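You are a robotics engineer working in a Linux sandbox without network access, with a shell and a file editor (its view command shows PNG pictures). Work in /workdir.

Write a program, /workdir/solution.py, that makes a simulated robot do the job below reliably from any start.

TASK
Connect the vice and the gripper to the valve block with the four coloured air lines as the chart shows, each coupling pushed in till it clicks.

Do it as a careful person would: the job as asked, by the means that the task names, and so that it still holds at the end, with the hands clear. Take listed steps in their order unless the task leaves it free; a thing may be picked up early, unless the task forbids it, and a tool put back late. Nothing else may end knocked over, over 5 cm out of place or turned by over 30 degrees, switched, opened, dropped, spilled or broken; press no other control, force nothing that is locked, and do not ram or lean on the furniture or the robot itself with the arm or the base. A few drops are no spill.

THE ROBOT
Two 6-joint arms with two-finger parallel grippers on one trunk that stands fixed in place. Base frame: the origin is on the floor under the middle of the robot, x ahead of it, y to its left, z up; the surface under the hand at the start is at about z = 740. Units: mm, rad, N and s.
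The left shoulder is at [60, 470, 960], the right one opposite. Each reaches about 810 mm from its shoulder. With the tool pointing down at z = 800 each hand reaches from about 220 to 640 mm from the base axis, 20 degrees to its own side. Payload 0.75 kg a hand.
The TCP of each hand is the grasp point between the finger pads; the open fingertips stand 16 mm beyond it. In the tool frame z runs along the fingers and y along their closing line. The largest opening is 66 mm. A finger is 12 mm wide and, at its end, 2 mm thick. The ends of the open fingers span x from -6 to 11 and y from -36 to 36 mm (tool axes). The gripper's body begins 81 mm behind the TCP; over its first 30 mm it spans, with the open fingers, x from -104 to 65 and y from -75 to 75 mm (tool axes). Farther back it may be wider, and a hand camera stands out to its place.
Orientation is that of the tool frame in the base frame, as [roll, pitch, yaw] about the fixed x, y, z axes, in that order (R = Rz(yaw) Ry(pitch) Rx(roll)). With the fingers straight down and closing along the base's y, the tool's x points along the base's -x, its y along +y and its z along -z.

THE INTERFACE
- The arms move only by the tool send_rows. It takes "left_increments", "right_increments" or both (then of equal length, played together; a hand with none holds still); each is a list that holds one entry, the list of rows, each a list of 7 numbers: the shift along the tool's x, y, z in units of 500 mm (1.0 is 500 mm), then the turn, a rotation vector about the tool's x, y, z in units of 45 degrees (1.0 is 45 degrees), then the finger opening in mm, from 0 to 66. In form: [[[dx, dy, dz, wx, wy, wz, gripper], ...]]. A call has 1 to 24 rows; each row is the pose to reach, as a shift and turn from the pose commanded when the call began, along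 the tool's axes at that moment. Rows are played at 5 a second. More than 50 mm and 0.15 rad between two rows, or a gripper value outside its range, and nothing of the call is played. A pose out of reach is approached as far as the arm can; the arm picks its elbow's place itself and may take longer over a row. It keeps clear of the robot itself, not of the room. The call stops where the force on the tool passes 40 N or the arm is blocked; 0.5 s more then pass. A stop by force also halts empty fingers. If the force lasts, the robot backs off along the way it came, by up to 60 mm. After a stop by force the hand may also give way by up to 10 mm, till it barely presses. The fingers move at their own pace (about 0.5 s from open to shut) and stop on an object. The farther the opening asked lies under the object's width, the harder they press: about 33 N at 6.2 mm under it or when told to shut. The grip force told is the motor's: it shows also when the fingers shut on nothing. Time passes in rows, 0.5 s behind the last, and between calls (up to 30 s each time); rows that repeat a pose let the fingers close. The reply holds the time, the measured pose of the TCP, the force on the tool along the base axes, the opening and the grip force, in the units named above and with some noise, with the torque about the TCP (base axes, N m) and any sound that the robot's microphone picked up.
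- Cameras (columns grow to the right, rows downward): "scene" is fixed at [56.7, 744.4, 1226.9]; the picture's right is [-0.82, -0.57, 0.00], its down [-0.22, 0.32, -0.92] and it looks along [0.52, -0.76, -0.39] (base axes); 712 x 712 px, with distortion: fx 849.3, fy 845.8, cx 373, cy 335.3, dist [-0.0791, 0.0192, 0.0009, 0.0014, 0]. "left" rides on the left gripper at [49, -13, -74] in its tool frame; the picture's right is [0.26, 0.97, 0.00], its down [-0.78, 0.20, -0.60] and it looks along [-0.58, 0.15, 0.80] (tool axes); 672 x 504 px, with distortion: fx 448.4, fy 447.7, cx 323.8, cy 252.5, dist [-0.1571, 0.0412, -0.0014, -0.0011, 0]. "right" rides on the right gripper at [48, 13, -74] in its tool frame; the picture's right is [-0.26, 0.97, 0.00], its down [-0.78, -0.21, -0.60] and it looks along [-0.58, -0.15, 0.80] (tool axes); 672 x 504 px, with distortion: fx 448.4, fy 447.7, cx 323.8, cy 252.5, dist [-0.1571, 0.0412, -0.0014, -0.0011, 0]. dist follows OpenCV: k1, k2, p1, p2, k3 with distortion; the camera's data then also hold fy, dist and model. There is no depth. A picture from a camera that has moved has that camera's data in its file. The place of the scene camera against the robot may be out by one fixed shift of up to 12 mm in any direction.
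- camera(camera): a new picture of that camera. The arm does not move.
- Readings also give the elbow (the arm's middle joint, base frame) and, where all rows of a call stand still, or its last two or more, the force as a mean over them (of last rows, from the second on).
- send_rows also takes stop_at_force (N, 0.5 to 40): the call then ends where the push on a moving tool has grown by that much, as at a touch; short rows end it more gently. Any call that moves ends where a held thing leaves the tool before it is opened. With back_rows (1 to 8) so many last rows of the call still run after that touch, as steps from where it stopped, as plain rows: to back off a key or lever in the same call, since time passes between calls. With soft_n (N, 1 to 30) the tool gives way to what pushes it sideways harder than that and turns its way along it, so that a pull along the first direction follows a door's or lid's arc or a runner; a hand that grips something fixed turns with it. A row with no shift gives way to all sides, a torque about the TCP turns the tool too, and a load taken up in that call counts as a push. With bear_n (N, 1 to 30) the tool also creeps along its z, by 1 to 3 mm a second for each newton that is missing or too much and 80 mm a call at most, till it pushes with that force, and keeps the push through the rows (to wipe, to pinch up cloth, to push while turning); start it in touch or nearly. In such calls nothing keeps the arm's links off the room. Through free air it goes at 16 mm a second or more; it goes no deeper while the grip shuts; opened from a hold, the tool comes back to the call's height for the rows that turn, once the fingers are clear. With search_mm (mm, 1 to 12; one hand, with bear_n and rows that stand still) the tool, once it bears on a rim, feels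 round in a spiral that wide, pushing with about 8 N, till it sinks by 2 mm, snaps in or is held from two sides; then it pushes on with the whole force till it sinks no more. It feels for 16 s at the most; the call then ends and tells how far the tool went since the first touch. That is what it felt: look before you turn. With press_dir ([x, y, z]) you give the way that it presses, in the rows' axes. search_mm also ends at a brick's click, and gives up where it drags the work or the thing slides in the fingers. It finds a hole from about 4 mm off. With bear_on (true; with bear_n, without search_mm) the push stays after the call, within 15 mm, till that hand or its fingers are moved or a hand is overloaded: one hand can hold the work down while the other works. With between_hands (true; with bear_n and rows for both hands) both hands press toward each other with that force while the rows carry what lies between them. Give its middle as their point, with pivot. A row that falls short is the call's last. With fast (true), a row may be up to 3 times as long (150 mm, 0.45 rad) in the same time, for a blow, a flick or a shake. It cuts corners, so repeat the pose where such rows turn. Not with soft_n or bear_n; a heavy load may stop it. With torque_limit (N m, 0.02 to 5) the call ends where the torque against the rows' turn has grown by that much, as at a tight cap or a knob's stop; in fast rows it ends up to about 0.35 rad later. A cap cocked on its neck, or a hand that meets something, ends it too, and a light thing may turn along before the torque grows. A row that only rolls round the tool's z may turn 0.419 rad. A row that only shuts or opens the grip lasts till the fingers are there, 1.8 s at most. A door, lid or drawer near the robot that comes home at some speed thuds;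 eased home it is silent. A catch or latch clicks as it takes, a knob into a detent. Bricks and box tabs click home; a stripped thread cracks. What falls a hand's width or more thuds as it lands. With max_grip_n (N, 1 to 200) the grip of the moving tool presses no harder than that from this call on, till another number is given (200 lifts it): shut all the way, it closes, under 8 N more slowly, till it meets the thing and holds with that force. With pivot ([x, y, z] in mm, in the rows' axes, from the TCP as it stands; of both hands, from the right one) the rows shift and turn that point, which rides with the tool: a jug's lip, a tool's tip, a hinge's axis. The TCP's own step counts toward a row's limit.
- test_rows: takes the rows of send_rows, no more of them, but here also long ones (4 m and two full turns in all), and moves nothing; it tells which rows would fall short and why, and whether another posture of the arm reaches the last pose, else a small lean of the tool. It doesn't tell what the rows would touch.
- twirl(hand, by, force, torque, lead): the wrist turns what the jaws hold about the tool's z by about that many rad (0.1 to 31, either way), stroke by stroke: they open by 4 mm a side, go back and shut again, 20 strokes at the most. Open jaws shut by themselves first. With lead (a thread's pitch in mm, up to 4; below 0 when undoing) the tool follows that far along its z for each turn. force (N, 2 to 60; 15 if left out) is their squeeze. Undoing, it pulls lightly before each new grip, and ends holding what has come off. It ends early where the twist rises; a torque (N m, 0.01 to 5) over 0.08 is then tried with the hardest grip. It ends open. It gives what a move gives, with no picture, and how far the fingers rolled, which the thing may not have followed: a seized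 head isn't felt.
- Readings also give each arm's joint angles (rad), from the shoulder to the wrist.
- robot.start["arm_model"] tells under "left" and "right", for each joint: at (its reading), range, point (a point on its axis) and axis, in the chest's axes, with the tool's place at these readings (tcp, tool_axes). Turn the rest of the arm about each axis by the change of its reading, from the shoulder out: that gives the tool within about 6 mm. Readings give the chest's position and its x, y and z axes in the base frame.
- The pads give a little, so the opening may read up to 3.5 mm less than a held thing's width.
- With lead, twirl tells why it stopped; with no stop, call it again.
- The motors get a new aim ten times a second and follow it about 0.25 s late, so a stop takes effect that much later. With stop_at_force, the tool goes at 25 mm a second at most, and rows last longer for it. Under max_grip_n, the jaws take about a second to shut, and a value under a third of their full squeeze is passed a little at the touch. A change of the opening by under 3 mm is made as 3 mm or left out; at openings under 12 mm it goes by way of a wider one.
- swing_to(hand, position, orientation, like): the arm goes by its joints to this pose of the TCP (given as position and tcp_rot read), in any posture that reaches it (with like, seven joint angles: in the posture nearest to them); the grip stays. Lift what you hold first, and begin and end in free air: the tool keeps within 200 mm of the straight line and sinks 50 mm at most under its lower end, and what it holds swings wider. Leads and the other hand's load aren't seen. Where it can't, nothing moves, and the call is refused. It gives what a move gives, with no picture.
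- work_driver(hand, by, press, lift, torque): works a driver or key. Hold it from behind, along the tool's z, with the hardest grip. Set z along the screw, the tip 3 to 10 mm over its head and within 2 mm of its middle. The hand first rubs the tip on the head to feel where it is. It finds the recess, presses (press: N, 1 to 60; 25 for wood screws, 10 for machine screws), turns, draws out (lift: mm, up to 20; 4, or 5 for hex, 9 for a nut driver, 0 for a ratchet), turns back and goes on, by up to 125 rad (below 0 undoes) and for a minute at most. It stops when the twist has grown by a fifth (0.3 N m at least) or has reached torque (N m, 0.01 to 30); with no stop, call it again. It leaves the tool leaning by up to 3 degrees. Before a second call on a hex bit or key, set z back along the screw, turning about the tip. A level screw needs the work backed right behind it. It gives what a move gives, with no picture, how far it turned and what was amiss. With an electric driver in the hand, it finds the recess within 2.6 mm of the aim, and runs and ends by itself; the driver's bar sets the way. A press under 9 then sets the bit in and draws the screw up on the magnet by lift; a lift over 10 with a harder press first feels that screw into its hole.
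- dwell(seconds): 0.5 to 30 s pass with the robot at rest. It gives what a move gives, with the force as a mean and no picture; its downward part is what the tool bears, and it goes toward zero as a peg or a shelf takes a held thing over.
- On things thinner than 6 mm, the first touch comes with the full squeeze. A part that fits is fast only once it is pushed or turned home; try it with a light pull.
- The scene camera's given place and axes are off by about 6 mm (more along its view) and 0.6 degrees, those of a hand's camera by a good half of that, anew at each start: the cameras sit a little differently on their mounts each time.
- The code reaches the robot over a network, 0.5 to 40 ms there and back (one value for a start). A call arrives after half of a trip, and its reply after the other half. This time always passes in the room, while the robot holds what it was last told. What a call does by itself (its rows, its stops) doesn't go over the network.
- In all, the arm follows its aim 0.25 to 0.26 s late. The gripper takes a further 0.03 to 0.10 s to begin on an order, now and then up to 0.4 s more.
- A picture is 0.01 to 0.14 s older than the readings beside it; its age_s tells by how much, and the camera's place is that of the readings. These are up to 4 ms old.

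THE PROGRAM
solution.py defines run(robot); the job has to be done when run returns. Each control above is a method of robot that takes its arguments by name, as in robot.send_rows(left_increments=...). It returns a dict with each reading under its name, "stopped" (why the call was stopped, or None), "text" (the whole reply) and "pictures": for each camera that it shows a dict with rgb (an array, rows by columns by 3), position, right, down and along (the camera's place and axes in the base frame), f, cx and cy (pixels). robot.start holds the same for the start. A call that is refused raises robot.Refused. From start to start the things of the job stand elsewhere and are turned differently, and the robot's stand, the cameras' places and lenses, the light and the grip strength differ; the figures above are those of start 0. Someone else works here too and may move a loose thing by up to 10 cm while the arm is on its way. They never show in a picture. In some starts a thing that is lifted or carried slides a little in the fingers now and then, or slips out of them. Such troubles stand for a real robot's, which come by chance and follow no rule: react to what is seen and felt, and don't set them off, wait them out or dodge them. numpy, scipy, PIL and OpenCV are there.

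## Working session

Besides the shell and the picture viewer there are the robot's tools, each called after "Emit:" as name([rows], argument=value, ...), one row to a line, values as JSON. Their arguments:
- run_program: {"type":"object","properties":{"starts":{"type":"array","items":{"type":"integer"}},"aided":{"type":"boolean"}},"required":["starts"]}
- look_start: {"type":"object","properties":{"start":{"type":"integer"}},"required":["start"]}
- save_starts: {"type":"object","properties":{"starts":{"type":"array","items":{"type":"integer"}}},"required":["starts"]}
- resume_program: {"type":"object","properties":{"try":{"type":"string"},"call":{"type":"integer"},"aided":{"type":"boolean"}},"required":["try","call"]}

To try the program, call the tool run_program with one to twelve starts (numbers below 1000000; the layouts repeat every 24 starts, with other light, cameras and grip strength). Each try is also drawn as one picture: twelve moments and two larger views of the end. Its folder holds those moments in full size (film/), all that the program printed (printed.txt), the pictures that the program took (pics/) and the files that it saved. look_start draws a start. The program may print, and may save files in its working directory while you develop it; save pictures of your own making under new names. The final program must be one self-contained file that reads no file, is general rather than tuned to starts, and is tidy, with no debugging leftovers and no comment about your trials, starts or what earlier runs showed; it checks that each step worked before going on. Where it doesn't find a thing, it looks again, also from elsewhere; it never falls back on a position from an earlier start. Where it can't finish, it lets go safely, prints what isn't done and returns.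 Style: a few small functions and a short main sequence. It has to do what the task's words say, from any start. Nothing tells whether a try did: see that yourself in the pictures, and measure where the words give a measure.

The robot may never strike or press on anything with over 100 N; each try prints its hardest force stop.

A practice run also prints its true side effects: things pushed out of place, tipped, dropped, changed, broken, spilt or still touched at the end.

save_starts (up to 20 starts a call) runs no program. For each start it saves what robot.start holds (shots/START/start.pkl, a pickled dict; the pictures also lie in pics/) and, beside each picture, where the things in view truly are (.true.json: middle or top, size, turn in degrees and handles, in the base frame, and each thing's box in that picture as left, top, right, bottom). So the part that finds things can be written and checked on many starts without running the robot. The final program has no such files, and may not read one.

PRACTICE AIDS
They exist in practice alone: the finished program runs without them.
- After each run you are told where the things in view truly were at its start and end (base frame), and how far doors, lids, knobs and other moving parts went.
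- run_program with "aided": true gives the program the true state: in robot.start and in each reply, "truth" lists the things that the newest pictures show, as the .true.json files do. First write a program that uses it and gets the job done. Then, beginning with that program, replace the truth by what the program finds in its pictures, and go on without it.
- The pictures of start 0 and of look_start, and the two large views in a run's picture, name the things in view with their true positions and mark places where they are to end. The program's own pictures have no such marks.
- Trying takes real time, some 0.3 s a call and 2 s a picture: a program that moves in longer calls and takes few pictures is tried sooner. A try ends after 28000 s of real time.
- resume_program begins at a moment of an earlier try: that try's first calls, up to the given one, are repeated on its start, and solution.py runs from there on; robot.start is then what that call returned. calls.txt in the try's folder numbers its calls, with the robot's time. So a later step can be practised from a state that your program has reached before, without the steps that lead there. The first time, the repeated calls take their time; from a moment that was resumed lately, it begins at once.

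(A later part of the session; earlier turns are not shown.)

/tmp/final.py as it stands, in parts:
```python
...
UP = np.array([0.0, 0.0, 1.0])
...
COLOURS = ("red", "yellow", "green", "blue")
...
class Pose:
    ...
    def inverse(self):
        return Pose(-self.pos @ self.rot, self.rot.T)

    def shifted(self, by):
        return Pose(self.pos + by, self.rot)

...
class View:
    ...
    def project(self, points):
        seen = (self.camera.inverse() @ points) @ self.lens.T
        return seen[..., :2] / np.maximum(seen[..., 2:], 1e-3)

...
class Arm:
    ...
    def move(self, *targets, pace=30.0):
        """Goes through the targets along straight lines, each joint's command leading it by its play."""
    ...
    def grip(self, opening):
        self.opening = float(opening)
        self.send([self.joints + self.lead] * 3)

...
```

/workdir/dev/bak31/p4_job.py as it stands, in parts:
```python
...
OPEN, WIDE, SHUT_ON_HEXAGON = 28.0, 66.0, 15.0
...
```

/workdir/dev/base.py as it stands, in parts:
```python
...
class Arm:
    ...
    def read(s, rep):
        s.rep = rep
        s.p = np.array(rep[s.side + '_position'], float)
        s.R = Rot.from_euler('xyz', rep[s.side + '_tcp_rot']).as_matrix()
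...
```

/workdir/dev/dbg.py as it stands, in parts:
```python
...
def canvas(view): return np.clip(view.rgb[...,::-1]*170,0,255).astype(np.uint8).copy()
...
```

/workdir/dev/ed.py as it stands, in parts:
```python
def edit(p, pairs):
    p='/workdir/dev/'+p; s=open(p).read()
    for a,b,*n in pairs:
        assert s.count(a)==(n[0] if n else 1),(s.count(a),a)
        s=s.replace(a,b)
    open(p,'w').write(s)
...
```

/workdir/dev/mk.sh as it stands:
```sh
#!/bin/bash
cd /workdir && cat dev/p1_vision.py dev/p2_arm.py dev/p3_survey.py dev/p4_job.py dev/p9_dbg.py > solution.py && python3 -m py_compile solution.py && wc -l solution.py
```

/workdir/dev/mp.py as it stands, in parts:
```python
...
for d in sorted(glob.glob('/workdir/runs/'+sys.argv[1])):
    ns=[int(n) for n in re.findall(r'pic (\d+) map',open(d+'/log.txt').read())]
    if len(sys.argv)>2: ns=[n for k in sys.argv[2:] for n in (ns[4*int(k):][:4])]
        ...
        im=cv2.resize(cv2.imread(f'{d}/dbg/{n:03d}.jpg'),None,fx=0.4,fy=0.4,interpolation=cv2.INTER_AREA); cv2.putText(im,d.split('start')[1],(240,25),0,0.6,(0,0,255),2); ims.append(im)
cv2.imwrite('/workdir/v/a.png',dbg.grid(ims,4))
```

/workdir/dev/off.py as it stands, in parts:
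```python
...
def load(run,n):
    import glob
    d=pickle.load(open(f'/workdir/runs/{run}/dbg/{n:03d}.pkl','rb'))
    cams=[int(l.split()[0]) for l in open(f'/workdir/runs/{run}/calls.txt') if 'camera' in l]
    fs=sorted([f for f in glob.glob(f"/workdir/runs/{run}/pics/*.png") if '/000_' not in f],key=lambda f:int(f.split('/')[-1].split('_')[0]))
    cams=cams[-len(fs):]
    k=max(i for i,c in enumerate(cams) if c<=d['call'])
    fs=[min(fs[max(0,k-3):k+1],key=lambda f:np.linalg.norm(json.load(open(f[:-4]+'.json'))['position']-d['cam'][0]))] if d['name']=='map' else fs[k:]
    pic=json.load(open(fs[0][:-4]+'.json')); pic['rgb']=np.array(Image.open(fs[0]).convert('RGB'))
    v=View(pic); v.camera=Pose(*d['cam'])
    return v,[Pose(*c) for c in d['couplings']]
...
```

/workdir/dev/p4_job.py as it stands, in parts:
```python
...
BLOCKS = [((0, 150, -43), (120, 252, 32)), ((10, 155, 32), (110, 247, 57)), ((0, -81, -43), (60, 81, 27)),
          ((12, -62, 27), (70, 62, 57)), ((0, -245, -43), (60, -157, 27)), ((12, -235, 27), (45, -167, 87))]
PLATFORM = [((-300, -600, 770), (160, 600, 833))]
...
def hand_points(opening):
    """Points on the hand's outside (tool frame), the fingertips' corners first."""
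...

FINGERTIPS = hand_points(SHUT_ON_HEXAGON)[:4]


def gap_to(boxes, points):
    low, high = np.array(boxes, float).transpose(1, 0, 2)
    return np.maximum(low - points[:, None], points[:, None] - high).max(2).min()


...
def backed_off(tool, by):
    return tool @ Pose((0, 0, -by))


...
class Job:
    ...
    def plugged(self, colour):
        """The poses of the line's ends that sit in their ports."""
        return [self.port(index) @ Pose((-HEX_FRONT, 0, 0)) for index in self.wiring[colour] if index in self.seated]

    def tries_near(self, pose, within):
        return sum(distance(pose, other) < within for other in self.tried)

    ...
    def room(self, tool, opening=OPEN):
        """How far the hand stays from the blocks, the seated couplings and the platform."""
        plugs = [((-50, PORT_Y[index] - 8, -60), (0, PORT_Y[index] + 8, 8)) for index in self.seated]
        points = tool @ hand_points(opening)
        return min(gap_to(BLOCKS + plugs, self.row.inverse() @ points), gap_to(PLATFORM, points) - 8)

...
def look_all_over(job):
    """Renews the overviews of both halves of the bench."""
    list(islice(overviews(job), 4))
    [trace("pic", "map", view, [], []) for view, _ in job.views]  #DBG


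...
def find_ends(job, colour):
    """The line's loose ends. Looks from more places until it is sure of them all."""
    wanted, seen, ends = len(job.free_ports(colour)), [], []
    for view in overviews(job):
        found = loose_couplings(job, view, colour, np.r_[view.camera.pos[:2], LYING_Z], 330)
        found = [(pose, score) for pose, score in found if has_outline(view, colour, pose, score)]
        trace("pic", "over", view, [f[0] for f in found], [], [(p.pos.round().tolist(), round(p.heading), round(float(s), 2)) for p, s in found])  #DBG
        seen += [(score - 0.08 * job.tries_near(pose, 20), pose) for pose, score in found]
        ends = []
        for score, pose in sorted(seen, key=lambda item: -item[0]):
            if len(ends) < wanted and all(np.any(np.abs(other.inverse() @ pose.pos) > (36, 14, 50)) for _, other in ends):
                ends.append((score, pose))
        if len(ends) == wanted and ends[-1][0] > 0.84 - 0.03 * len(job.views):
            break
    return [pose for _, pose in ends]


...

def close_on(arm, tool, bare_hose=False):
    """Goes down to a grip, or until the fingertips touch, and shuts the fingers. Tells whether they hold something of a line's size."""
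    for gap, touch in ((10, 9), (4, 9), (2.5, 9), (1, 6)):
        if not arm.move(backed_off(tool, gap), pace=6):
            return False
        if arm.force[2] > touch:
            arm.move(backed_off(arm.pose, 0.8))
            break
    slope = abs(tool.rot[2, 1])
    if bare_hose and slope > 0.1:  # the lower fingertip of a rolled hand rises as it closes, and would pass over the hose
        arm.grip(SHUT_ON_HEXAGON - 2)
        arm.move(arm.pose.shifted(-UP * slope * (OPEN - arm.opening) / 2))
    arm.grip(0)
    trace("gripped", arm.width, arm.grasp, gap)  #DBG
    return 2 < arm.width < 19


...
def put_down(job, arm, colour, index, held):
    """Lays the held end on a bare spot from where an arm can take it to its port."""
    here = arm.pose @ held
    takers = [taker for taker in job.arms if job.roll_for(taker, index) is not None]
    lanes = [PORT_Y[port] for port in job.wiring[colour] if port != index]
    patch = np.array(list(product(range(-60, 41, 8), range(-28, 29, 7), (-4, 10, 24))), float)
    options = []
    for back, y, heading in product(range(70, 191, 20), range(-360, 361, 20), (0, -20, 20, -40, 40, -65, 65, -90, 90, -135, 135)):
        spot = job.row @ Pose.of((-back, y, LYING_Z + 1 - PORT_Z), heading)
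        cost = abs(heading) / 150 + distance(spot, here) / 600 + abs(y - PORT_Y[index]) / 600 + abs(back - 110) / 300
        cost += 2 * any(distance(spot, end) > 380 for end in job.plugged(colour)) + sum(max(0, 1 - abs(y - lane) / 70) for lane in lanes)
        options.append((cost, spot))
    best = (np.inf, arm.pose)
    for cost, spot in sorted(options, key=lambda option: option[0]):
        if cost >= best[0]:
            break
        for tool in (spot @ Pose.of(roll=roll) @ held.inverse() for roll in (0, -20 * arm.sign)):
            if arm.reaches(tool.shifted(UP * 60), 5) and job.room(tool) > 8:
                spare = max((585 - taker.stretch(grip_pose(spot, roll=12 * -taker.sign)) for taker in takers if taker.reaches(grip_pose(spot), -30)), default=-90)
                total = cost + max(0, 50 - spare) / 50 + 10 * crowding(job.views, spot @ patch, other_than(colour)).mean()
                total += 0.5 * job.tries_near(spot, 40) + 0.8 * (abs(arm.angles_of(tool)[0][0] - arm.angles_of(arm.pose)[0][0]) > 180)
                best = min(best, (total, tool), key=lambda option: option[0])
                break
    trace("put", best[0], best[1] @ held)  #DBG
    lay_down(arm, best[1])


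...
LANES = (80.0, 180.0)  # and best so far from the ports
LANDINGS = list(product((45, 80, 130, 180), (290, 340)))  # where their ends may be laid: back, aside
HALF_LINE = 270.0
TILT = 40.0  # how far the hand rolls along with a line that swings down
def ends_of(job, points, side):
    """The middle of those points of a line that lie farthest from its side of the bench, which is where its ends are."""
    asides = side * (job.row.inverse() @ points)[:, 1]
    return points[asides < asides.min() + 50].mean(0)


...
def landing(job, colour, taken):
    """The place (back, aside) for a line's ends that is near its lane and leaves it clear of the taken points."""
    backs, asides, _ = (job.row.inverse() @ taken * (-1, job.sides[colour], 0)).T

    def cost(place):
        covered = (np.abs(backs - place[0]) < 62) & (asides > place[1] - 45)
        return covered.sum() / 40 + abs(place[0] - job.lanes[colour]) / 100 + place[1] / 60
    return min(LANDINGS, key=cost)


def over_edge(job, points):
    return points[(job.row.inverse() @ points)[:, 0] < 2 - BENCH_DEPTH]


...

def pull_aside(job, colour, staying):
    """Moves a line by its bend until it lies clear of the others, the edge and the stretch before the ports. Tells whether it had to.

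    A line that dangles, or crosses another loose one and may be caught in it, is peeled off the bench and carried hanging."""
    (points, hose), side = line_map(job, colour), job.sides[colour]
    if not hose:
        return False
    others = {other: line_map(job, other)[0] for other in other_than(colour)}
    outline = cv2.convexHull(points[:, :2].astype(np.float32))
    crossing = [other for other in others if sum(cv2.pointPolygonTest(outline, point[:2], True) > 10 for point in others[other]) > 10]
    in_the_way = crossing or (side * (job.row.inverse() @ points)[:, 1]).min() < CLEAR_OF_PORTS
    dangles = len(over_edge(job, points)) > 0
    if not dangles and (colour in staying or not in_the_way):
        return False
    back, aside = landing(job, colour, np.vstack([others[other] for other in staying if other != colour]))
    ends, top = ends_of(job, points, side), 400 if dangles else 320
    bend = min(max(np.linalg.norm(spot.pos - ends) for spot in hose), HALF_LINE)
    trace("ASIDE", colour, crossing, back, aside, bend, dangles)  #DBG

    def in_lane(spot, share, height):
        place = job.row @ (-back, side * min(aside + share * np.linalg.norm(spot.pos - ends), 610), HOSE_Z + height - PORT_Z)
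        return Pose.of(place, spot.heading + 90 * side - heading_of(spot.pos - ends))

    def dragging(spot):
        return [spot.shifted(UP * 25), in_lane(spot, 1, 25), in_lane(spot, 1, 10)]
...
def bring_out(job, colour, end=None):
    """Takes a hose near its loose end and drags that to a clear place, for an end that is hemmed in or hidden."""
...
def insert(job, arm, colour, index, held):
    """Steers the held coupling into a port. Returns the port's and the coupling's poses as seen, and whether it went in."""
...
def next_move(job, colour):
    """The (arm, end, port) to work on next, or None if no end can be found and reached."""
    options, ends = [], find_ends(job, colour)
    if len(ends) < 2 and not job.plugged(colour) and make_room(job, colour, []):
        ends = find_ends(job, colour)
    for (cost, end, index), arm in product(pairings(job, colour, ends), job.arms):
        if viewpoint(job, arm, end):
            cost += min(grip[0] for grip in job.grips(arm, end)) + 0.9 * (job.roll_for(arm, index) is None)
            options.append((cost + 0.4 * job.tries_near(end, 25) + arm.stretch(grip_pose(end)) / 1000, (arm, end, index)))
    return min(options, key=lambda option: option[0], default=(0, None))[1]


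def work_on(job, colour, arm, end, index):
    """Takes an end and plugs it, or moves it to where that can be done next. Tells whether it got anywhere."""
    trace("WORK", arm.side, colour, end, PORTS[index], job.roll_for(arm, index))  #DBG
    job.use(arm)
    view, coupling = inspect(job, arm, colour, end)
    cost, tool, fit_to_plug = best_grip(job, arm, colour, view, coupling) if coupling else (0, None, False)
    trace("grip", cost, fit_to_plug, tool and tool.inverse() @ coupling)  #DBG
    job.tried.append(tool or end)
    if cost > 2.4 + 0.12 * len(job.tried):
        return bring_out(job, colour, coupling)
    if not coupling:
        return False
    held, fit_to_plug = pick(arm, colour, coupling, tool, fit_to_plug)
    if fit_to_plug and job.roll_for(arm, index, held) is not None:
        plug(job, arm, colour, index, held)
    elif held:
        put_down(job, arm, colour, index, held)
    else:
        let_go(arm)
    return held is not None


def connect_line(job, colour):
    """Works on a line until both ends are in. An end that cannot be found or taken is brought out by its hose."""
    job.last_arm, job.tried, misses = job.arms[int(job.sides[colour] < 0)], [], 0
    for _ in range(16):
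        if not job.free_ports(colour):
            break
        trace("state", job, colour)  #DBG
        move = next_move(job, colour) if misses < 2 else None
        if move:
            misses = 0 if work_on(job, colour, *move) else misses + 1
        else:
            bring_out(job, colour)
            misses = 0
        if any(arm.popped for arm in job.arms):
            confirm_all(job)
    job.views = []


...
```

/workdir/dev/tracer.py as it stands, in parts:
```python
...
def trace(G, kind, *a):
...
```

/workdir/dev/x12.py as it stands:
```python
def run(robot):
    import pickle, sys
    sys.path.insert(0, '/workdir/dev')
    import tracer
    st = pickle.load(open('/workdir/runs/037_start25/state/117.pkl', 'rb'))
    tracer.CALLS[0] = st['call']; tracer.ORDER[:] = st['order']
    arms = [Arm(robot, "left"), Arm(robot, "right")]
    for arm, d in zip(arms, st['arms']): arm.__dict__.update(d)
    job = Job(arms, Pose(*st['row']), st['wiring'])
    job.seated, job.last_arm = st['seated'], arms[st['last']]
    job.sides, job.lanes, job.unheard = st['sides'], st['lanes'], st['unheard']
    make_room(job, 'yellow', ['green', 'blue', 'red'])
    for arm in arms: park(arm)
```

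```bash
cd /workdir && python3 - <<'E'
import sys
sys.path.insert(0,'/workdir/dev'); from ed import *
edit('p4_job.py', [
('''FINGERTIPS = hand_points(SHUT_ON_HEXAGON)[:4]
''','''FINGERTIPS, OPEN_HAND = hand_points(SHUT_ON_HEXAGON)[:4], hand_points(WIDE)
'''),
('''        """How far the hand stays from the blocks, the seated couplings and the platform."""''',
 '''        """How far the hand stays from the blocks, the seated couplings and the platform, which the robot shuns widely."""'''),
('''        points = tool @ hand_points(opening)
        return min(gap_to(BLOCKS + plugs, self.row.inverse() @ points), gap_to(PLATFORM, points) - 8)''',
'''        points = self.row.inverse() @ tool @ hand_points(opening)
        return min(gap_to(BLOCKS + plugs, points), gap_to(PLATFORM, tool @ OPEN_HAND) - 11)'''),
('''def close_on(arm, tool, bare_hose=False):
    """Goes down to a grip, or until the fingertips touch, and shuts the fingers. Tells whether they hold something of a line's size."""
    for gap, touch in ((10, 9), (4, 9), (2.5, 9), (1, 6)):
        if not arm.move(backed_off(tool, gap), pace=6):
            return False
        if arm.force[2] > touch:
            arm.move(backed_off(arm.pose, 0.8))
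            break
    slope = abs(tool.rot[2, 1])
    if bare_hose and slope > 0.1:  # the lower fingertip of a rolled hand rises as it closes, and would pass over the hose
        arm.grip(SHUT_ON_HEXAGON - 2)
        arm.move(arm.pose.shifted(-UP * slope * (OPEN - arm.opening) / 2))
    arm.grip(0)
    trace("gripped", arm.width, arm.grasp, gap)  #DBG
''','''def descend(arm, stages):
    """Goes down by stages of (pose, force that means a touch), and eases off at a touch. Tells whether nothing stopped it."""
    for pose, touch in stages:
        if not arm.move(pose, pace=6):
            return False
        if arm.force[2] > touch:
            arm.move(backed_off(arm.pose, 0.8))
            break
    return True


def close_on(arm, tool, bare_hose=False):
    """Goes down to a grip and shuts the fingers. Tells whether they hold something of a line's size."""
    if not descend(arm, [(backed_off(tool, gap), touch) for gap, touch in ((10, 9), (4, 9), (2.5, 9), (1, 6))]):
        return False
    slope = abs(tool.rot[2, 1])
    if bare_hose and slope > 0.1:  # the lower fingertip of a rolled hand rises as it closes, and would miss the hose
        arm.grip(SHUT_ON_HEXAGON - 2)
        descend(arm, [(arm.pose.shifted(-UP * slope * (OPEN - arm.opening) / 2), 7)])
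    arm.grip(0)
    trace("gripped", arm.width, arm.grasp, 0)  #DBG
'''),
('''score - 0.08 * job.tries_near(pose, 20)''','''score - 0.08 * job.tries_near(pose, 9)'''),
('''total += 0.5 * job.tries_near(spot, 40)''','''total += 0.3 * job.tries_near(spot, 40)'''),
('''cost + 0.4 * job.tries_near(end, 25) +''','''cost + 0.6 * job.tries_near(end, 9) +'''),
('''    job.tried.append(tool or end)
    if cost > 2.4 + 0.12 * len(job.tried):''','''    job.tried += [end, tool] if tool else [end]
    if cost > 2.4 + 0.07 * len(job.tried):'''),
('''LANDINGS = list(product((45, 80, 130, 180), (290, 340)))  # where their ends may be laid: back, aside
''','''LANDINGS = list(product((45, 80, 115, 145, 180), (290, 340)))  # where their ends may be laid: back, aside
CRAMPED_X = 235.0  # ends that lie nearer to the robot than this are hard to take (base frame)
'''),
('''    return min(LANDINGS, key=cost)''','''    return min((place for place in LANDINGS if job.row.pos[0] - place[0] > CRAMPED_X + 50), key=cost)'''),
('''def pull_aside(job, colour, staying):''','''def pull_aside(job, colour, staying, anyhow=False):'''),
('''    dangles = len(over_edge(job, points)) > 0
    if not dangles and (colour in staying or not in_the_way):
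        return False
    back, aside = landing(job, colour, np.vstack([others[other] for other in staying if other != colour]))
    ends, top = ends_of(job, points, side), 400 if dangles else 320
''','''    ends, dangles = ends_of(job, points, side), len(over_edge(job, points)) > 0
    if not (anyhow or dangles or ends[0] < CRAMPED_X or (in_the_way and colour not in staying)):
        return False
    back, aside = landing(job, colour, np.vstack([others[other] for other in staying if other != colour]))
    top = 400 if dangles else 320
'''),
('''        else:
            bring_out(job, colour)
            misses = 0
''','''        else:
            rearrange(job, colour)
            misses = 0
'''),
('''def connect_line(job, colour):
    """Works on a line until both ends are in. An end that cannot be found or taken is brought out by its hose."""''',
'''def rearrange(job, colour):
    """Moves a line by its hose, when no end of it can be found or taken."""
    if job.plugged(colour):
        bring_out(job, colour)
    else:
        look_all_over(job)
        pull_aside(job, colour, COLOURS, anyhow=True)


def connect_line(job, colour):
    """Works on a line until both ends are in."""'''),
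])
E
dev/mk.sh; grep -n "def landing" -A10 dev/p4_job.py
```

```text
1475 solution.py
421:def landing(job, colour, taken):
422-    """The place (back, aside) for a line's ends that is near its lane and leaves it clear of the taken points."""
423-    backs, asides, _ = (job.row.inverse() @ taken * (-1, job.sides[colour], 0)).T
424-
425-    def cost(place):
426-        covered = (np.abs(backs - place[0]) < 62) & (asides > place[1] - 45)
427-        return covered.sum() / 40 + abs(place[0] - job.lanes[colour]) / 100 + place[1] / 60
428-    return min((place for place in LANDINGS if job.row.pos[0] - place[0] > CRAMPED_X + 50), key=cost)
429-
430-
431-def over_edge(job, points):
```

Emit:
run_program(starts=[108,132,156,133,134,158,138,124])

```text
start 108: the program ran to its end; ended at 1088 s after 682 calls; force stops 0; side effects: none; picture: runs/045_start108/film.png
truly, at the start (base frame, mm): blue air line middle [408.0, 224.0, 744.0]; blue coupling middle [364.0, 88.0, 747.0], turned 69.0 degrees; blue coupling middle [411.0, 78.0, 747.0], turned 71.0 degrees; yellow air line middle [226.0, -259.0, 745.0]; yellow coupling middle [197.0, -122.0, 749.0], turned -73.0 degrees; yellow coupling middle [232.0, -118.0, 747.0], turned -12.0 degrees; red air line middle [339.0, -136.0, 744.0]; red coupling middle [330.0, 5.0, 747.0], turned 129.0 degrees; red coupling middle [378.0, 4.0, 747.0], turned 65.0 degrees; green air line middle [249.0, 294.0, 744.0]; green coupling middle [240.0, 150.0, 747.0], turned 114.0 degrees; green coupling middle [288.0, 155.0, 747.0], turned 83.0 degrees
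truly, at the end (base frame, mm): blue air line middle [303.0, 103.0, 765.0]; blue coupling middle [433.0, -10.0, 782.0], turned 100.0 degrees; blue coupling middle [433.0, 226.0, 782.0], turned 90.0 degrees; yellow air line middle [355.0, 143.0, 765.0]; yellow coupling middle [433.0, 274.0, 782.0], turned -91.0 degrees; yellow coupling middle [433.0, 30.0, 782.0], turned 91.0 degrees; red air line middle [305.0, -52.0, 764.0]; red coupling middle [433.0, 70.0, 782.0], turned -88.0 degrees; red coupling middle [433.0, -174.0, 782.0], turned 87.0 degrees; green air line middle [304.0, -7.0, 764.0]; green coupling middle [433.0, -126.0, 782.0], turned -92.0 degrees; green coupling middle [433.0, 110.0, 782.0], turned 89.0 degrees
All eight couplings clicked home.

start 132: the program ran to its end; ended at 4538 s after 2662 calls; force stops 3, the hardest at 42 N; side effects: al green line is still touched; picture: runs/045_start132/film.png
truly, at the start (base frame, mm): blue air line middle [408.0, 224.0, 744.0]; blue coupling middle [364.0, 88.0, 747.0], turned 69.0 degrees; blue coupling middle [411.0, 78.0, 747.0], turned 71.0 degrees; yellow air line middle [226.0, -259.0, 745.0]; yellow coupling middle [196.0, -122.0, 749.0], turned -73.0 degrees; yellow coupling middle [232.0, -118.0, 747.0], turned -12.0 degrees; red air line middle [339.0, -137.0, 744.0]; red coupling middle [330.0, 5.0, 747.0], turned 129.0 degrees; red coupling middle [378.0, 4.0, 747.0], turned 65.0 degrees; green air line middle [249.0, 293.0, 744.0]; green coupling middle [240.0, 150.0, 747.0], turned 114.0 degrees; green coupling middle [288.0, 155.0, 747.0], turned 83.0 degrees
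truly, at the end (base frame, mm): blue air line middle [304.0, 119.0, 773.0]; blue coupling middle [433.0, 226.0, 782.0], turned 90.0 degrees; blue coupling middle [432.0, -10.0, 781.0], turned 39.0 degrees; yellow air line middle [325.0, 157.0, 763.0]; yellow coupling middle [433.0, 274.0, 782.0], turned -89.0 degrees; yellow coupling middle [433.0, 30.0, 782.0], turned 102.0 degrees; red air line middle [305.0, -52.0, 764.0]; red coupling middle [433.0, 70.0, 782.0], turned -88.0 degrees; red coupling middle [433.0, -174.0, 782.0], turned 89.0 degrees; green air line middle [238.0, 67.0, 746.0]; green coupling middle [433.0, 110.0, 782.0], turned 89.0 degrees
Not connected: valve D, gripper OPEN

start 156: the program ran to its end; ended at 1152 s after 717 calls; force stops 0; side effects: none; picture: runs/045_start156/film.png
truly, at the start (base frame, mm): blue air line middle [408.0, 224.0, 744.0]; blue coupling middle [364.0, 88.0, 747.0], turned 69.0 degrees; blue coupling middle [411.0, 78.0, 747.0], turned 71.0 degrees; yellow air line middle [226.0, -259.0, 745.0]; yellow coupling middle [196.0, -122.0, 749.0], turned -73.0 degrees; yellow coupling middle [232.0, -118.0, 747.0], turned -12.0 degrees; red air line middle [339.0, -137.0, 744.0]; red coupling middle [330.0, 5.0, 747.0], turned 129.0 degrees; red coupling middle [378.0, 4.0, 747.0], turned 65.0 degrees; green air line middle [249.0, 293.0, 744.0]; green coupling middle [240.0, 150.0, 747.0], turned 114.0 degrees; green coupling middle [288.0, 155.0, 747.0], turned 83.0 degrees
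truly, at the end (base frame, mm): blue air line middle [303.0, 101.0, 768.0]; blue coupling middle [433.0, -10.0, 782.0], turned 59.0 degrees; blue coupling middle [433.0, 226.0, 782.0], turned 90.0 degrees; yellow air line middle [323.0, 151.0, 765.0]; yellow coupling middle [433.0, 274.0, 782.0], turned 91.0 degrees; yellow coupling middle [433.0, 30.0, 782.0], turned -133.0 degrees; red air line middle [305.0, -51.0, 766.0]; red coupling middle [433.0, 70.0, 782.0], turned -92.0 degrees; red coupling middle [433.0, -174.0, 782.0], turned 105.0 degrees; green air line middle [306.0, -10.0, 765.0]; green coupling middle [433.0, -126.0, 782.0], turned -91.0 degrees; green coupling middle [433.0, 110.0, 782.0], turned -90.0 degrees
All eight couplings clicked home.

start 133: the program ran to its end; ended at 1027 s after 649 calls; force stops 0; side effects: none; picture: runs/045_start133/film.png
truly, at the start (base frame, mm): blue air line middle [417.0, 303.0, 744.0]; blue coupling middle [335.0, 186.0, 747.0], turned 52.0 degrees; blue coupling middle [377.0, 163.0, 747.0], turned 55.0 degrees; yellow air line middle [314.0, -56.0, 745.0]; yellow coupling middle [316.0, 89.0, 747.0], turned -5.0 degrees; yellow coupling middle [364.0, 80.0, 747.0], turned 5.0 degrees; red air line middle [344.0, -131.0, 744.0]; red coupling middle [333.0, 13.0, 747.0], turned 109.0 degrees; red coupling middle [381.0, 8.0, 747.0], turned 80.0 degrees; green air line middle [237.0, 367.0, 744.0]; green coupling middle [240.0, 223.0, 747.0], turned 119.0 degrees; green coupling middle [287.0, 232.0, 747.0], turned 88.0 degrees; air line chart middle [723.0, -14.0, 873.0], turned -107.0 degrees
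truly, at the end (base frame, mm): blue air line middle [304.0, 102.0, 766.0]; blue coupling middle [433.0, -10.0, 783.0], turned -78.0 degrees; blue coupling middle [433.0, 226.0, 782.0], turned 91.0 degrees; yellow air line middle [304.0, 152.0, 763.0]; yellow coupling middle [433.0, 274.0, 782.0], turned -88.0 degrees; yellow coupling middle [433.0, 30.0, 782.0], turned 88.0 degrees; red air line middle [305.0, -51.0, 765.0]; red coupling middle [433.0, 70.0, 782.0], turned -89.0 degrees; red coupling middle [433.0, -174.0, 782.0], turned 88.0 degrees; green air line middle [304.0, -7.0, 763.0]; green coupling middle [433.0, -126.0, 782.0], turned -83.0 degrees; green coupling middle [433.0, 110.0, 782.0], turned 91.0 degrees
All eight couplings clicked home.

start 134: the program ran to its end; ended at 1445 s after 839 calls; force stops 2, the hardest at 51 N; side effects: none; picture: runs/045_start134/film.png
truly, at the start (base frame, mm): blue air line middle [343.0, 232.0, 744.0]; blue coupling middle [306.0, 92.0, 747.0], turned 56.0 degrees; blue coupling middle [354.0, 88.0, 747.0], turned 98.0 degrees; yellow air line middle [236.0, -282.0, 744.0]; yellow coupling middle [204.0, -142.0, 747.0], turned 43.0 degrees; yellow coupling middle [252.0, -139.0, 747.0], turned 117.0 degrees; red air line middle [328.0, -236.0, 744.0]; red coupling middle [360.0, -96.0, 747.0], turned 73.0 degrees; red coupling middle [405.0, -114.0, 747.0], turned 71.0 degrees; green air line middle [270.0, 136.0, 744.0]; green coupling middle [215.0, 8.0, 747.0], turned 60.0 degrees; green coupling middle [259.0, -10.0, 747.0], turned 68.0 degrees
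truly, at the end (base frame, mm): blue air line middle [303.0, 8.0, 763.0]; blue coupling middle [433.0, -110.0, 782.0], turned -92.0 degrees; blue coupling middle [433.0, 126.0, 782.0], turned 92.0 degrees; yellow air line middle [397.0, 65.0, 765.0]; yellow coupling middle [433.0, -70.0, 782.0], turned 90.0 degrees; yellow coupling middle [433.0, 174.0, 782.0], turned -90.0 degrees; red air line middle [324.0, -157.0, 779.0]; red coupling middle [433.0, -30.0, 782.0], turned 90.0 degrees; red coupling middle [433.0, -274.0, 782.0], turned 90.0 degrees; green air line middle [305.0, -115.0, 761.0]; green coupling middle [433.0, 10.0, 782.0], turned -98.0 degrees
All eight couplings clicked home.

start 158: the program ran to its end; ended at 1588 s after 906 calls; force stops 0; side effects: none; picture: runs/045_start158/film.png
truly, at the start (base frame, mm): blue air line middle [343.0, 232.0, 744.0]; blue coupling middle [306.0, 92.0, 747.0], turned 56.0 degrees; blue coupling middle [354.0, 88.0, 747.0], turned 98.0 degrees; yellow air line middle [236.0, -282.0, 744.0]; yellow coupling middle [204.0, -142.0, 747.0], turned 43.0 degrees; yellow coupling middle [252.0, -139.0, 747.0], turned 117.0 degrees; red air line middle [328.0, -236.0, 744.0]; red coupling middle [360.0, -96.0, 747.0], turned 73.0 degrees; red coupling middle [405.0, -114.0, 747.0], turned 71.0 degrees; green air line middle [270.0, 136.0, 744.0]; green coupling middle [215.0, 8.0, 747.0], turned 60.0 degrees; green coupling middle [259.0, -10.0, 747.0], turned 68.0 degrees
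truly, at the end (base frame, mm): blue air line middle [303.0, 9.0, 764.0]; blue coupling middle [433.0, -110.0, 782.0], turned -90.0 degrees; blue coupling middle [433.0, 126.0, 782.0], turned -90.0 degrees; yellow air line middle [306.0, 59.0, 760.0]; yellow coupling middle [433.0, 174.0, 782.0], turned 90.0 degrees; yellow coupling middle [433.0, -70.0, 782.0], turned 90.0 degrees; red air line middle [306.0, -145.0, 766.0]; red coupling middle [433.0, -30.0, 782.0], turned 89.0 degrees; red coupling middle [433.0, -274.0, 782.0], turned 89.0 degrees; green air line middle [308.0, -127.0, 762.0]; green coupling middle [433.0, -226.0, 782.0], turned 90.0 degrees; green coupling middle [433.0, 10.0, 782.0], turned 91.0 degrees
All eight couplings clicked home.

start 138: the program ran to its end; ended at 1182 s after 712 calls; force stops 0; side effects: none; picture: runs/045_start138/film.png
truly, at the start (base frame, mm): blue air line middle [430.0, 213.0, 744.0]; blue coupling middle [421.0, 69.0, 747.0], turned 70.0 degrees; blue coupling middle [469.0, 74.0, 747.0], turned 109.0 degrees; yellow air line middle [291.0, -147.0, 744.0]; yellow coupling middle [266.0, -5.0, 747.0], turned 40.0 degrees; yellow coupling middle [314.0, -5.0, 747.0], turned 114.0 degrees; red air line middle [404.0, -211.0, 744.0]; red coupling middle [381.0, -69.0, 747.0], turned 95.0 degrees; red coupling middle [429.0, -70.0, 747.0], turned 93.0 degrees; green air line middle [278.0, 238.0, 744.0]; green coupling middle [259.0, 96.0, 747.0], turned 110.0 degrees; green coupling middle [307.0, 97.0, 747.0], turned 79.0 degrees
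truly, at the end (base frame, mm): blue air line middle [353.0, 56.0, 764.0]; blue coupling middle [483.0, -60.0, 782.0], turned -92.0 degrees; blue coupling middle [483.0, 176.0, 782.0], turned 91.0 degrees; yellow air line middle [355.0, 101.0, 761.0]; yellow coupling middle [483.0, 224.0, 782.0], turned -89.0 degrees; yellow coupling middle [483.0, -20.0, 782.0], turned -89.0 degrees; red air line middle [355.0, -100.0, 765.0]; red coupling middle [483.0, 20.0, 782.0], turned 89.0 degrees; red coupling middle [483.0, -224.0, 782.0], turned 90.0 degrees; green air line middle [354.0, -58.0, 763.0]; green coupling middle [483.0, -176.0, 782.0], turned -93.0 degrees; green coupling middle [483.0, 60.0, 782.0], turned 87.0 degrees
All eight couplings clicked home.

start 124: the program ran to its end; ended at 1471 s after 955 calls; force stops 0; side effects: none; picture: runs/045_start124/film.png
truly, at the start (base frame, mm): blue air line middle [477.0, 336.0, 744.0]; blue coupling middle [415.0, 219.0, 747.0], turned 14.0 degrees; blue coupling middle [454.0, 190.0, 747.0], turned 100.0 degrees; yellow air line middle [327.0, -105.0, 744.0]; yellow coupling middle [266.0, 25.0, 747.0], turned 55.0 degrees; yellow coupling middle [312.0, 38.0, 747.0], turned 129.0 degrees; red air line middle [436.0, -113.0, 744.0]; red coupling middle [421.0, 30.0, 747.0], turned 92.0 degrees; red coupling middle [469.0, 27.0, 747.0], turned 90.0 degrees; green air line middle [248.0, 361.0, 744.0]; green coupling middle [284.0, 221.0, 747.0], turned 178.0 degrees; green coupling middle [328.0, 241.0, 747.0], turned 175.0 degrees; air line chart middle [763.0, 5.0, 873.0], turned -84.0 degrees
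truly, at the end (base frame, mm): blue air line middle [358.0, 141.0, 764.0]; blue coupling middle [483.0, 40.0, 782.0], turned 91.0 degrees; blue coupling middle [483.0, 276.0, 782.0], turned -106.0 degrees; yellow air line middle [373.0, 198.0, 770.0]; yellow coupling middle [483.0, 80.0, 782.0], turned 88.0 degrees; yellow coupling middle [483.0, 324.0, 782.0], turned 90.0 degrees; red air line middle [355.0, -1.0, 763.0]; red coupling middle [483.0, 120.0, 782.0], turned -89.0 degrees; red coupling middle [483.0, -124.0, 782.0], turned 90.0 degrees; green air line middle [363.0, 75.0, 767.0]; green coupling middle [483.0, -76.0, 782.0], turned -91.0 degrees; green coupling middle [483.0, 160.0, 782.0], turned 90.0 degrees
All eight couplings clicked home.
```

```bash
cd /workdir; python3 dev/an.py '045_start132' | cut -c1-200 | head -36; for s in 134 158 124; do python3 dev/an.py "045_start$s" | grep -v "^@[0-9]* p[0-9]*$" | cut -c1-230; done
```

```text
===== 045_start132
@40 p16 ygrb as-r H(0.0,r) w5 as-b H(0.0,l) w5 as-g H(0.33,l) w5 as-y H(0.39,r) w5 as-rx H(0.0,r) w5 [hed as far as the arm can: row 1 (row 1: the arm can't take that pose from this posture; short by 
@371 p68 r yellow 249,-252,110>vO/None c1.27! w7 put0.92
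@390 p70 l yellow 284,-19,-42>C/0 c0.04 w15 f *. OK
@422 p77 l yellow 334,143,72>vO/0 c0.0 w15 f... *. OK
@454 p83 as-bx H(0.03,l) w5 as-bx H(0.12,l) w5 as-bx H(0.04,l) w5 as-bx H(0.54,l) w5
@575 p103 l green 307,396,-76>gO/None c0.02 w15 put0.89
@594 p106 l green 306,-125,-90>A/0 c0.0 w15 f. *. OK
@642 p119 B H(inf,N) H(inf,N) H(inf,N) H(inf,N) H(1.42,r) [ch, approached as far as the arm can: row 1 (row 1: the arm would meet the robot's body; short by 12.0 mm and 0.017 rad)] w5 [F] fast
@690 p131 B H(inf,N) H(1.71,l) w2
@732 p143 B H(inf,N) H(inf,N) H(inf,N) H(1.3,l) w2 fast [F]
@777 p155 B H(inf,N) H(inf,N) H(0.02,r) [reach, approached as far as the arm can: row 1 (row 1: the arm would meet the robot's body; short by 4.0 mm and 0.0 rad)]
@818 p167 B H(inf,N) H(inf,N) H(0.34,r) w0
@863 p179 B H(inf,N) H(inf,N) H(inf,N) H(inf,N) H(0.78,l) w0
@905 p191 B H(1.52,l) w5
@950 p203 B H(inf,N) H(inf,N) H(inf,N) H(inf,N) H(inf,N) H(inf,N) H(0.2,l) w0
@990 p215 B H(inf,N) H(inf,N) H(inf,N) H(inf,N) H(inf,N) H(inf,N) H(inf,N) H(0.71,l) w0
@1032 p227 B H(inf,N) H(inf,N) H(inf,N) H(inf,N) H(inf,N) H(inf,N) H(0.58,l) w3 [F]
@1079 p239 B H(inf,N) H(inf,N) H(inf,N) H(inf,N) H(inf,N) H(inf,N) H(inf,N) H(inf,N) H(inf,N) H(inf,N) H(inf,N) H(inf,N)
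@1110 p251 B H(inf,N) H(inf,N) H(inf,N) H(inf,N) H(inf,N) H(inf,N) H(inf,N) H(inf,N) H(inf,N) H(inf,N) H(inf,N) H(inf,N)
@1140 p263 B H(inf,N) H(inf,N) H(inf,N) H(inf,N) H(inf,N) H(inf,N) H(inf,N) H(inf,N) H(inf,N) H(inf,N) H(inf,N) H(inf,N)
@1170 p275 B H(inf,N) H(inf,N) H(inf,N) H(inf,N) H(inf,N) H(inf,N) H(inf,N) H(inf,N) H(inf,N) H(inf,N) H(inf,N) H(inf,N)
@1200 p287
@1210 p291 r red 370,-248,90>B/None c0.0 w15 put0.56
@1229 p294 r red 385,-193,-20>gC/0 c0.0 w15 f *. OK
@1258 p300 l red 340,14,48>B/0 c0.0 w15 f *. OK
@1287 p306
@1298 p310 l blue 350,320,-92>D/0 c0.0 w15 f. *. OK
@1327 p316 B H(3.29,l) w4
@1355 p321 l blue 310,319,70>vC/0 c0.0 w15 f. *. OK
@1385 p327 kO w16.... kC w13.... kA w15.... kB w15.... kC w16.... kD w15.... kC w16....
@1491 p327 B H(inf,N) H(inf,N) H(inf,N) H(inf,N) H(inf,N) H(inf,N) H(inf,N) H(inf,N) H(inf,N) H(inf,N) H(inf,N) H(inf,N)
@1523 p339 B H(inf,N) H(inf,N) H(inf,N) H(inf,N) H(inf,N) H(inf,N) H(inf,N) H(inf,N) H(inf,N) H(inf,N) H(inf,N) H(inf,N)
@1553 p351 B H(inf,N) H(inf,N) H(inf,N) H(inf,N) H(inf,N) H(inf,N) H(inf,N) H(inf,N) H(inf,N) H(inf,N) H(inf,N) H(inf,N)
@1583 p363 B H(inf,N) H(inf,N) H(inf,N) H(inf,N) H(inf,N) H(inf,N) H(inf,N) H(inf,N) H(inf,N) H(inf,N) H(inf,N) H(inf,N)
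@1613 p375 B H(inf,N) H(inf,N) H(inf,N) H(inf,N) H(inf,N) H(inf,N) H(inf,N) H(inf,N) H(inf,N) H(inf,N) H(inf,N) H(inf,N)
===== 045_start134
@39 p16 gybr as-b H(0.0,l) w5 as-r H(0.02,r) w5 as-y H(0.29,r) w5 as-rx H(0.15,r) w5 [hed as far as the arm can: row 3 (row 3: the arm can't take that pose from this posture; short by 12.0 mm and 0.035 rad)] fast [hed as far as th
@213 p48 l green 218,5,-110>gO/None c1.66! w6 put0.46
@230 p50 r green 355,-123,-4>A/0 c0.0 w15 f.... *. OK
@275 p60 r green 358,-189,-50>gO/0 c0.0 w15 f.... R8 *. OK
@334 p74 r yellow 370,-415,102>vO/None c1.39! w0
@351 p76 r yellow 371,-415,104>vO/None c2.23! w5 put1.57
@378 p79 l yellow 283,122,170>vO/0 c0.0 w15 f. *. OK
@412 p86 r yellow 306,-198,-110>C/0 c0.0 w15 f. *. OK
@465 p100 l blue 320,241,-90>D/None c0.0 w15 put0.67
@485 p103 r blue 346,-139,-26>D/0 c0.0 w15 f *. OK
@526 p113 l blue 359,131,48>vC/0 c0.0 w15 f *. OK
@570 p124 r red 312,-352,90>B/0 c2.04! w5 put1.14
@591 p126 r red 329,-49,86>gC/0 cinf! B H(0.53,r) [F]
@616 p133 r red 328,-49,84>gC/0 cinf! B H(0.79,r) w5
@653 p141 r red 284,-5,78>B/0 c0.12 w13 f *. OK
@685 p148 r red 396,-184,-50>gC/0 c0.26 w13 f. *. OK
@715 p154 kO w13.... kC w15.... kA w15.... kB w13.... kC w13.... kD w15.... kO w15.... kC w13....
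===== 045_start158
@39 p16 gybr as-b H(0.0,l) w5 as-r H(0.0,r) w5 as-y H(0.19,r) w5 as-yx H(0.0,r) w5 as-rx H(0.12,r) w5 as-yx H(0.12,r) w5 as-rx H(0.08,r) w5 as-yx H(0.0,r) w5
@261 p52 l green 217,3,-110>gO/None c1.35 [ach, approached as far as the arm can: row 13 (row 13: the arm would meet the robot's body; short by 4.0 mm and 0.0 rad)] w15 put0.48
@281 p55 r green 358,-133,-18>A/0 c0.0 w15 f... *. OK
@318 p62 r green 345,-181,-54>gO/0 c0.0 w15 f... *. OK
@350 p68 as-rx H(0.1,r) w5
@389 p76 r yellow 283,-354,90>vO/None c1.1! w6 put1.48
@408 p78 l yellow 333,183,160>vO/0 c1.0! w14 put0.25
@432 p81 l yellow 349,125,74>vO/0 c0.0 w15 f... *. OK
@469 p88 r yellow 208,-147,-100>C/0 c5.54! B H(1.34,l) [ach, approached as far as the arm can: row 1 (row 1: the arm would meet the robot's body; short by 9.0 mm and 0.017 rad)] w5
@503 p95 r yellow 246,-26,-90>C/0 c0.33 w14 f *. OK
@544 p105 l blue 331,244,-100>D/None c0.0 w15 put0.63
@564 p108 l blue 409,214,10>vC/0 c1.01 w15 f... *. OK
@597 p114 r blue 354,23,-34>D/0 c0.0 w15 f *. OK
@637 p124 r red 409,-320,80>B/0 c0.0 w15 put0.39 FAIL
@658 p128 r red 336,-136,-8>B/0 c0.0 w15 f. *. OK
@688 p134 r red 350,-215,-30>gC/0 c3.27 B H(inf,N) H(inf,N) H(inf,N) H(inf,N) H(5.65,r) w5 fast
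@721 p140 r red 344,-198,150>gC/0 c1.5! w5 put0.21
@751 p145 r red 314,-302,-60>gC/0 c0.0 w15 f. *. OK
@782 p151 kO w14.... kC w14.... kA w13.... kB w15.... kC w14.... kD w13.... kO w14.... kC w15....
===== 045_start124
@35 p14 yrgb as-r H(0.0,r) w5 as-b H(0.05,l) w5 in-g H(-3.41,l) w5 as-g H(0.22,l) w5
@149 p34 r yellow 266,29,106>vO/None c0.0 w15 put0.78
@173 p38 l yellow 357,72,50>vO/0 c0.0 w15 f... *. OK
@205 p44 l yellow 354,161,-80>C/0 c0.0 w15 f *. OK
@244 p54 r red 405,-188,90>B/None c0.0 w15 put0.54
@264 p57 r red 459,-152,-20>gC/0 c0.0 w15 f... *. OK
@298 p63 l red 394,82,46>B/0 c0.0 w15 f *. OK
@338 p73 l green 263,394,-90>gO/None c0.99 w13 put0.83
@358 p76 l green 369,294,48>A/0 c1.16! w9 put0.49
@382 p79 l green 424,215,6>A/0 c0.0 w15 f. *. OK
@415 p86 r green 366,-35,-50>gO/0 c0.15 w15 f f. *. OK
@471 p100 l blue 404,404,-108>D/0 c0.0 w15 f f... *. OK
@515 p109 l blue 383,232,26>vC/0 c1.17! w7 put0.37 [ched as far as the arm can: row 1 (row 1: the arm can't take that pose from this posture; short by 0.0 mm and 0.052 rad)] [pop] kO w0 kA w15.... kB w15.... kC w13.... kD w15.... 
@636 p111 l blue 359,270,32>vC/0 c0.0 w15 f.... R9... *. OK
@680 p118 kC w15.... kA w15.... kB w15.... kC w13.... kD w13.... kO w15.... kC w15....
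@786 p118 l yellow 372,320,50>vO/0 c0.0 w15 f...... R10... *. OK
@832 p125 kO w13.... kC w15.... kA w13.... kB w15.... kC w13.... kD w13.... kO w13.... kC w13....
```

```bash
cd /workdir && cat > dev/tm.py <<'E'
# top-down maps from the logged overview pictures: tm.py RUN [k...]
import sys,re,cv2,numpy as np,pickle,glob
sys.path.insert(0,'/workdir/dev'); import dbg
d='/workdir/runs/'+sys.argv[1]
log=open(d+'/log.txt').read()
ns=[int(n) for n in re.findall(r'pic (\d+) map',log)]
groups=[ns[i:i+4] for i in range(0,len(ns),4)]
import off
ks=[int(k) for k in sys.argv[2:]] or range(len(groups))
xs,ys=np.arange(600,120,-2.),np.arange(680,-680,-2.)
grid=np.stack(np.meshgrid(xs,ys,[744.],indexing='ij'),-1)[:,:,0]
out=[]
for k in ks:
    if k>=len(groups): break
    vs=[off.load_map(sys.argv[1],n) for n in groups[k]]
    best=np.zeros(grid.shape[:2]); im=np.zeros(grid.shape[:2]+(3,),np.uint8)
    for cam,pic in vs:
        px=cam(grid).astype(np.float32)
        s=cv2.remap(pic,px[...,0],px[...,1],cv2.INTER_LINEAR)
        r=cam.pos-grid; st=r[...,2]/np.linalg.norm(r,axis=-1)*np.where(s.max(-1)>55,1,0.1)*(s.max(-1)>0)
        m=st>best; im[m]=s[m]; best[m]=st[m]
    cv2.putText(im,f'{k} p{groups[k][0]}',(5,18),0,0.55,(0,255,255),2); out.append(im)
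cv2.imwrite('/workdir/v/a.png',dbg.grid(out,2))
E
cat dev/off.py | head -30; cat dev/dbg.py | head -30
```

```text
import sys,pickle,json,numpy as np,cv2
sys.path.insert(0,'/workdir/dev')
G={}
src=''.join(open(f'/workdir/dev/{p}.py').read() for p in ('p1_vision','p2_arm','p3_survey','p4_job'))+'\ndef trace(*a): pass\n'
exec(src,G); globals().update(G)
import dbg
from PIL import Image
np.set_printoptions(suppress=True,precision=2,linewidth=200)
def load(run,n):
    import glob
    d=pickle.load(open(f'/workdir/runs/{run}/dbg/{n:03d}.pkl','rb'))
    cams=[int(l.split()[0]) for l in open(f'/workdir/runs/{run}/calls.txt') if 'camera' in l]
    fs=sorted([f for f in glob.glob(f"/workdir/runs/{run}/pics/*.png") if '/000_' not in f],key=lambda f:int(f.split('/')[-1].split('_')[0]))
    cams=cams[-len(fs):]
    k=max(i for i,c in enumerate(cams) if c<=d['call'])
    fs=[min(fs[max(0,k-3):k+1],key=lambda f:np.linalg.norm(json.load(open(f[:-4]+'.json'))['position']-d['cam'][0]))] if d['name']=='map' else fs[k:]
    pic=json.load(open(fs[0][:-4]+'.json')); pic['rgb']=np.array(Image.open(fs[0]).convert('RGB'))
    v=View(pic); v.camera=Pose(*d['cam'])
    return v,[Pose(*c) for c in d['couplings']]
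def show(p): return f"{p.pos.round(1)} {Rotation.from_matrix(p.rot).as_euler('ZYX',degrees=True).round(1)}"
import cv2, numpy as np
def canvas(view): return np.clip(view.rgb[...,::-1]*170,0,255).astype(np.uint8).copy()
def outline(im, view, pose, parts, k=1, col=(255,255,255)):
    for part in parts:
        uv=view.project(pose@part)*k+(k-1)/2
        if np.abs(uv).max()>1e4: continue
        h=cv2.convexHull(uv.astype(np.float32))
        cv2.polylines(im,[np.round(h*16).astype(np.int32)],True,col,1,cv2.LINE_AA,4)
def crop(view, pose, parts, size=260, k=2):
    im=cv2.resize(canvas(view),None,fx=k,fy=k,interpolation=cv2.INTER_CUBIC); outline(im,view,pose,parts,k)
    c=view.project(pose@np.array([-4.,0,0]))*k
    return cv2.getRectSubPix(im,(size*k*2//3,size*k),(float(round(c[0])),float(round(c[1]))))[::-1,::-1].copy()
def grid(ims, cols):
    ims=list(ims)
    while len(ims)%cols: ims.append(ims[0]*0)
    return np.vstack([np.hstack(ims[i:i+cols]) for i in range(0,len(ims),cols)])
```

```bash
cd /workdir && cat > dev/tm.py <<'E'
# top-down maps from the logged overview pictures: tm.py RUN [k...]
import sys,re,cv2,numpy as np,pickle,glob
sys.path.insert(0,'/workdir/dev'); import dbg, off
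d='/workdir/runs/'+sys.argv[1]
log=open(d+'/log.txt').read()
ns=[int(n) for n in re.findall(r'pic (\d+) map',log)]
groups=[ns[i:i+4] for i in range(0,len(ns),4)]
ks=[int(k) for k in sys.argv[2:]] or range(len(groups))
xs,ys=np.arange(560,130,-2.),np.arange(680,-680,-2.)
grid=np.stack(np.meshgrid(xs,ys,[744.],indexing='ij'),-1)[:,:,0]
out=[]
for k in ks:
    if k>=len(groups): break
    best=np.zeros(grid.shape[:2]); im=np.zeros(grid.shape[:2]+(3,),np.uint8)
    for n in groups[k]:
        v,_=off.load(sys.argv[1],n); pic=cv2.GaussianBlur(dbg.canvas(v),(0,0),1)
        px=v.project(grid).astype(np.float32)
        s=cv2.remap(pic,px[...,0],px[...,1],cv2.INTER_LINEAR)
        r=v.camera.pos-grid; st=r[...,2]/np.linalg.norm(r,axis=-1)*np.where(s.max(-1)>55,1,0.1)*(s.max(-1)>0)
        m=st>best; im[m]=s[m]; best[m]=st[m]
    cv2.putText(im,f'{k} p{groups[k][0]}',(5,18),0,0.55,(0,255,255),2); out.append(im)
cv2.imwrite('/workdir/v/a.png',dbg.grid(out,2))
E
python3 dev/tm.py 045_start132 0 3 4 5 6 7 8 10 12 13 14 15 17 18 19 20; grep "ASIDE\|^HAUL\|^WORK\|^put\|ORDER" runs/045_start132/log.txt | head -44 | cut -c1-140
```

```text
ORDER ['yellow', 'green', 'red', 'blue'] {'red': 80.0, 'yellow': 180.0, 'green': 180.0, 'blue': 80.0}
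ASIDE red [] 80 290 245.43 False
HAUL 0.0 right [ 328.2 -241.4  755.1] hpr[ 170.   18. -180.] 3 [ 360.9 -486.2  765.1] hpr[175.9  18.  180. ]
ASIDE blue [] 80 290 251.62 False
HAUL 0.0 left [421.9 333.  755.1] hpr[168.5  18.  180. ] 3 [368.5 590.8 765.1] hpr[176.7  18.  180. ]
ASIDE green [] 145 290 245.68 False
HAUL 0.33 left [219.8 387.4 756.7] hpr[  61.9   17.6 -167.4] 3 [307.4 576.4 766.7] hpr[  51.5   17.6 -167.4]
ASIDE yellow [] 145 290 249.42 False
HAUL 0.39 right [ 214.9 -362.1  756.7] hpr[-48.2  17.6 167.4] 3 [ 300.  -482.7  766.7] hpr[-47.9  17.6 167.4]
ASIDE red ['yellow'] 45 290 238.36 False
HAUL 0.0 right [ 359.1 -484.3  755.1] hpr[-179.2   18.  -180. ] 9 [ 395.8 -503.2  765.1] hpr[176.2  18.  180. ]
ASIDE blue ['green'] 80 290 244.64 False
HAUL 0.0 left [364.1 585.8 755.1] hpr[-179.5   18.  -180. ] 9 [368.6 608.2 765.1] hpr[ 179.9   18.  -180. ]
ASIDE green ['blue'] 45 290 237.56 False
HAUL 0.29 left [335.4 563.6 755.1] hpr[-69.1  18.  180. ] 9 [405.  586.6 765.1] hpr[-57.  18. 180.]
ASIDE red ['yellow'] 45 290 240.0 False
HAUL 0.48 right [ 375.9 -465.5  756.7] hpr[ 74.5  17.6 167.4] 9 [ 395.  -486.7  766.7] hpr[ 64.8  17.6 167.4]
ASIDE blue ['green'] 80 290 207.1 False
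HAUL 0.12 left [365.8 632.9 756.7] hpr[112.6  17.6 167.4] 9 [366.2 566.4 766.7] hpr[126.8  17.6 167.4]
ASIDE green ['blue'] 145 340 242.39 False
HAUL 0.44 left [398.9 578.8 756.7] hpr[ -47.1   17.6 -167.4] 9 [303.7 639.4 766.7] hpr[ -47.8   17.6 -167.4]
ASIDE blue ['green'] 80 290 240.74 False
HAUL 0.74 left [334.7 589.8 754.2] hpr[175.2  10.  180. ] 9 [370.3 603.8 764.2] hpr[ 168.4   10.  -180. ]
ASIDE green ['blue'] 145 290 242.71 False
HAUL 1.56 left [359.6 518.4 755.1] hpr[-73.6  18.  180. ] 9 [304.1 537.  765.1] hpr[-88.2  18.  180. ]
WORK right yellow [ 249.1 -252.3  747.5] hpr[110.   0.   0.] vice OPEN None
put 0.92 [336.2 129.4 748.5] hpr[-0.4  0.  20. ]
WORK left yellow [283.7 -19.3 747.5] hpr[-42.   0.   0.] valve C 0
WORK left yellow [334.1 142.7 747.5] hpr[72.  0.  0.] vice OPEN 0
ASIDE blue ['green'] 45 290 234.08 False
HAUL 0.03 left [360.3 616.4 755.1] hpr[-159.2   18.  -180. ] 9 [403.6 594.7 765.1] hpr[-162.7   18.  -180. ]
ASIDE blue ['green'] 45 290 229.81 False
HAUL 0.12 left [427.2 588.4 756.7] hpr[148.2  17.6 167.4] 9 [402.8 589.1 766.7] hpr[173.4  17.6 167.4]
ASIDE blue ['green'] 45 290 236.58 False
HAUL 0.04 left [390.5 589.1 755.1] hpr[-175.6   18.  -180. ] 9 [403.6 597.2 765.1] hpr[-169.1   18.  -180. ]
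ASIDE blue ['green'] 45 290 231.37 False
HAUL 0.54 left [396.6 597.5 755.1] hpr[-173.5   18.  -180. ] 9 [403.5 591.8 765.1] hpr[-168.   18. -180.]
WORK left green [307.  395.6 747.5] hpr[-76.   0.   0.] gripper OPEN None
put 0.89 [ 334.6 -110.6  748.5] hpr[ -0.4   0.  -20. ]
WORK left green [ 305.7 -125.   747.5] hpr[-90.   0.   0.] valve A 0
HAUL inf None None None None
HAUL inf None None None None
HAUL inf None None None None
HAUL inf None None None None
```

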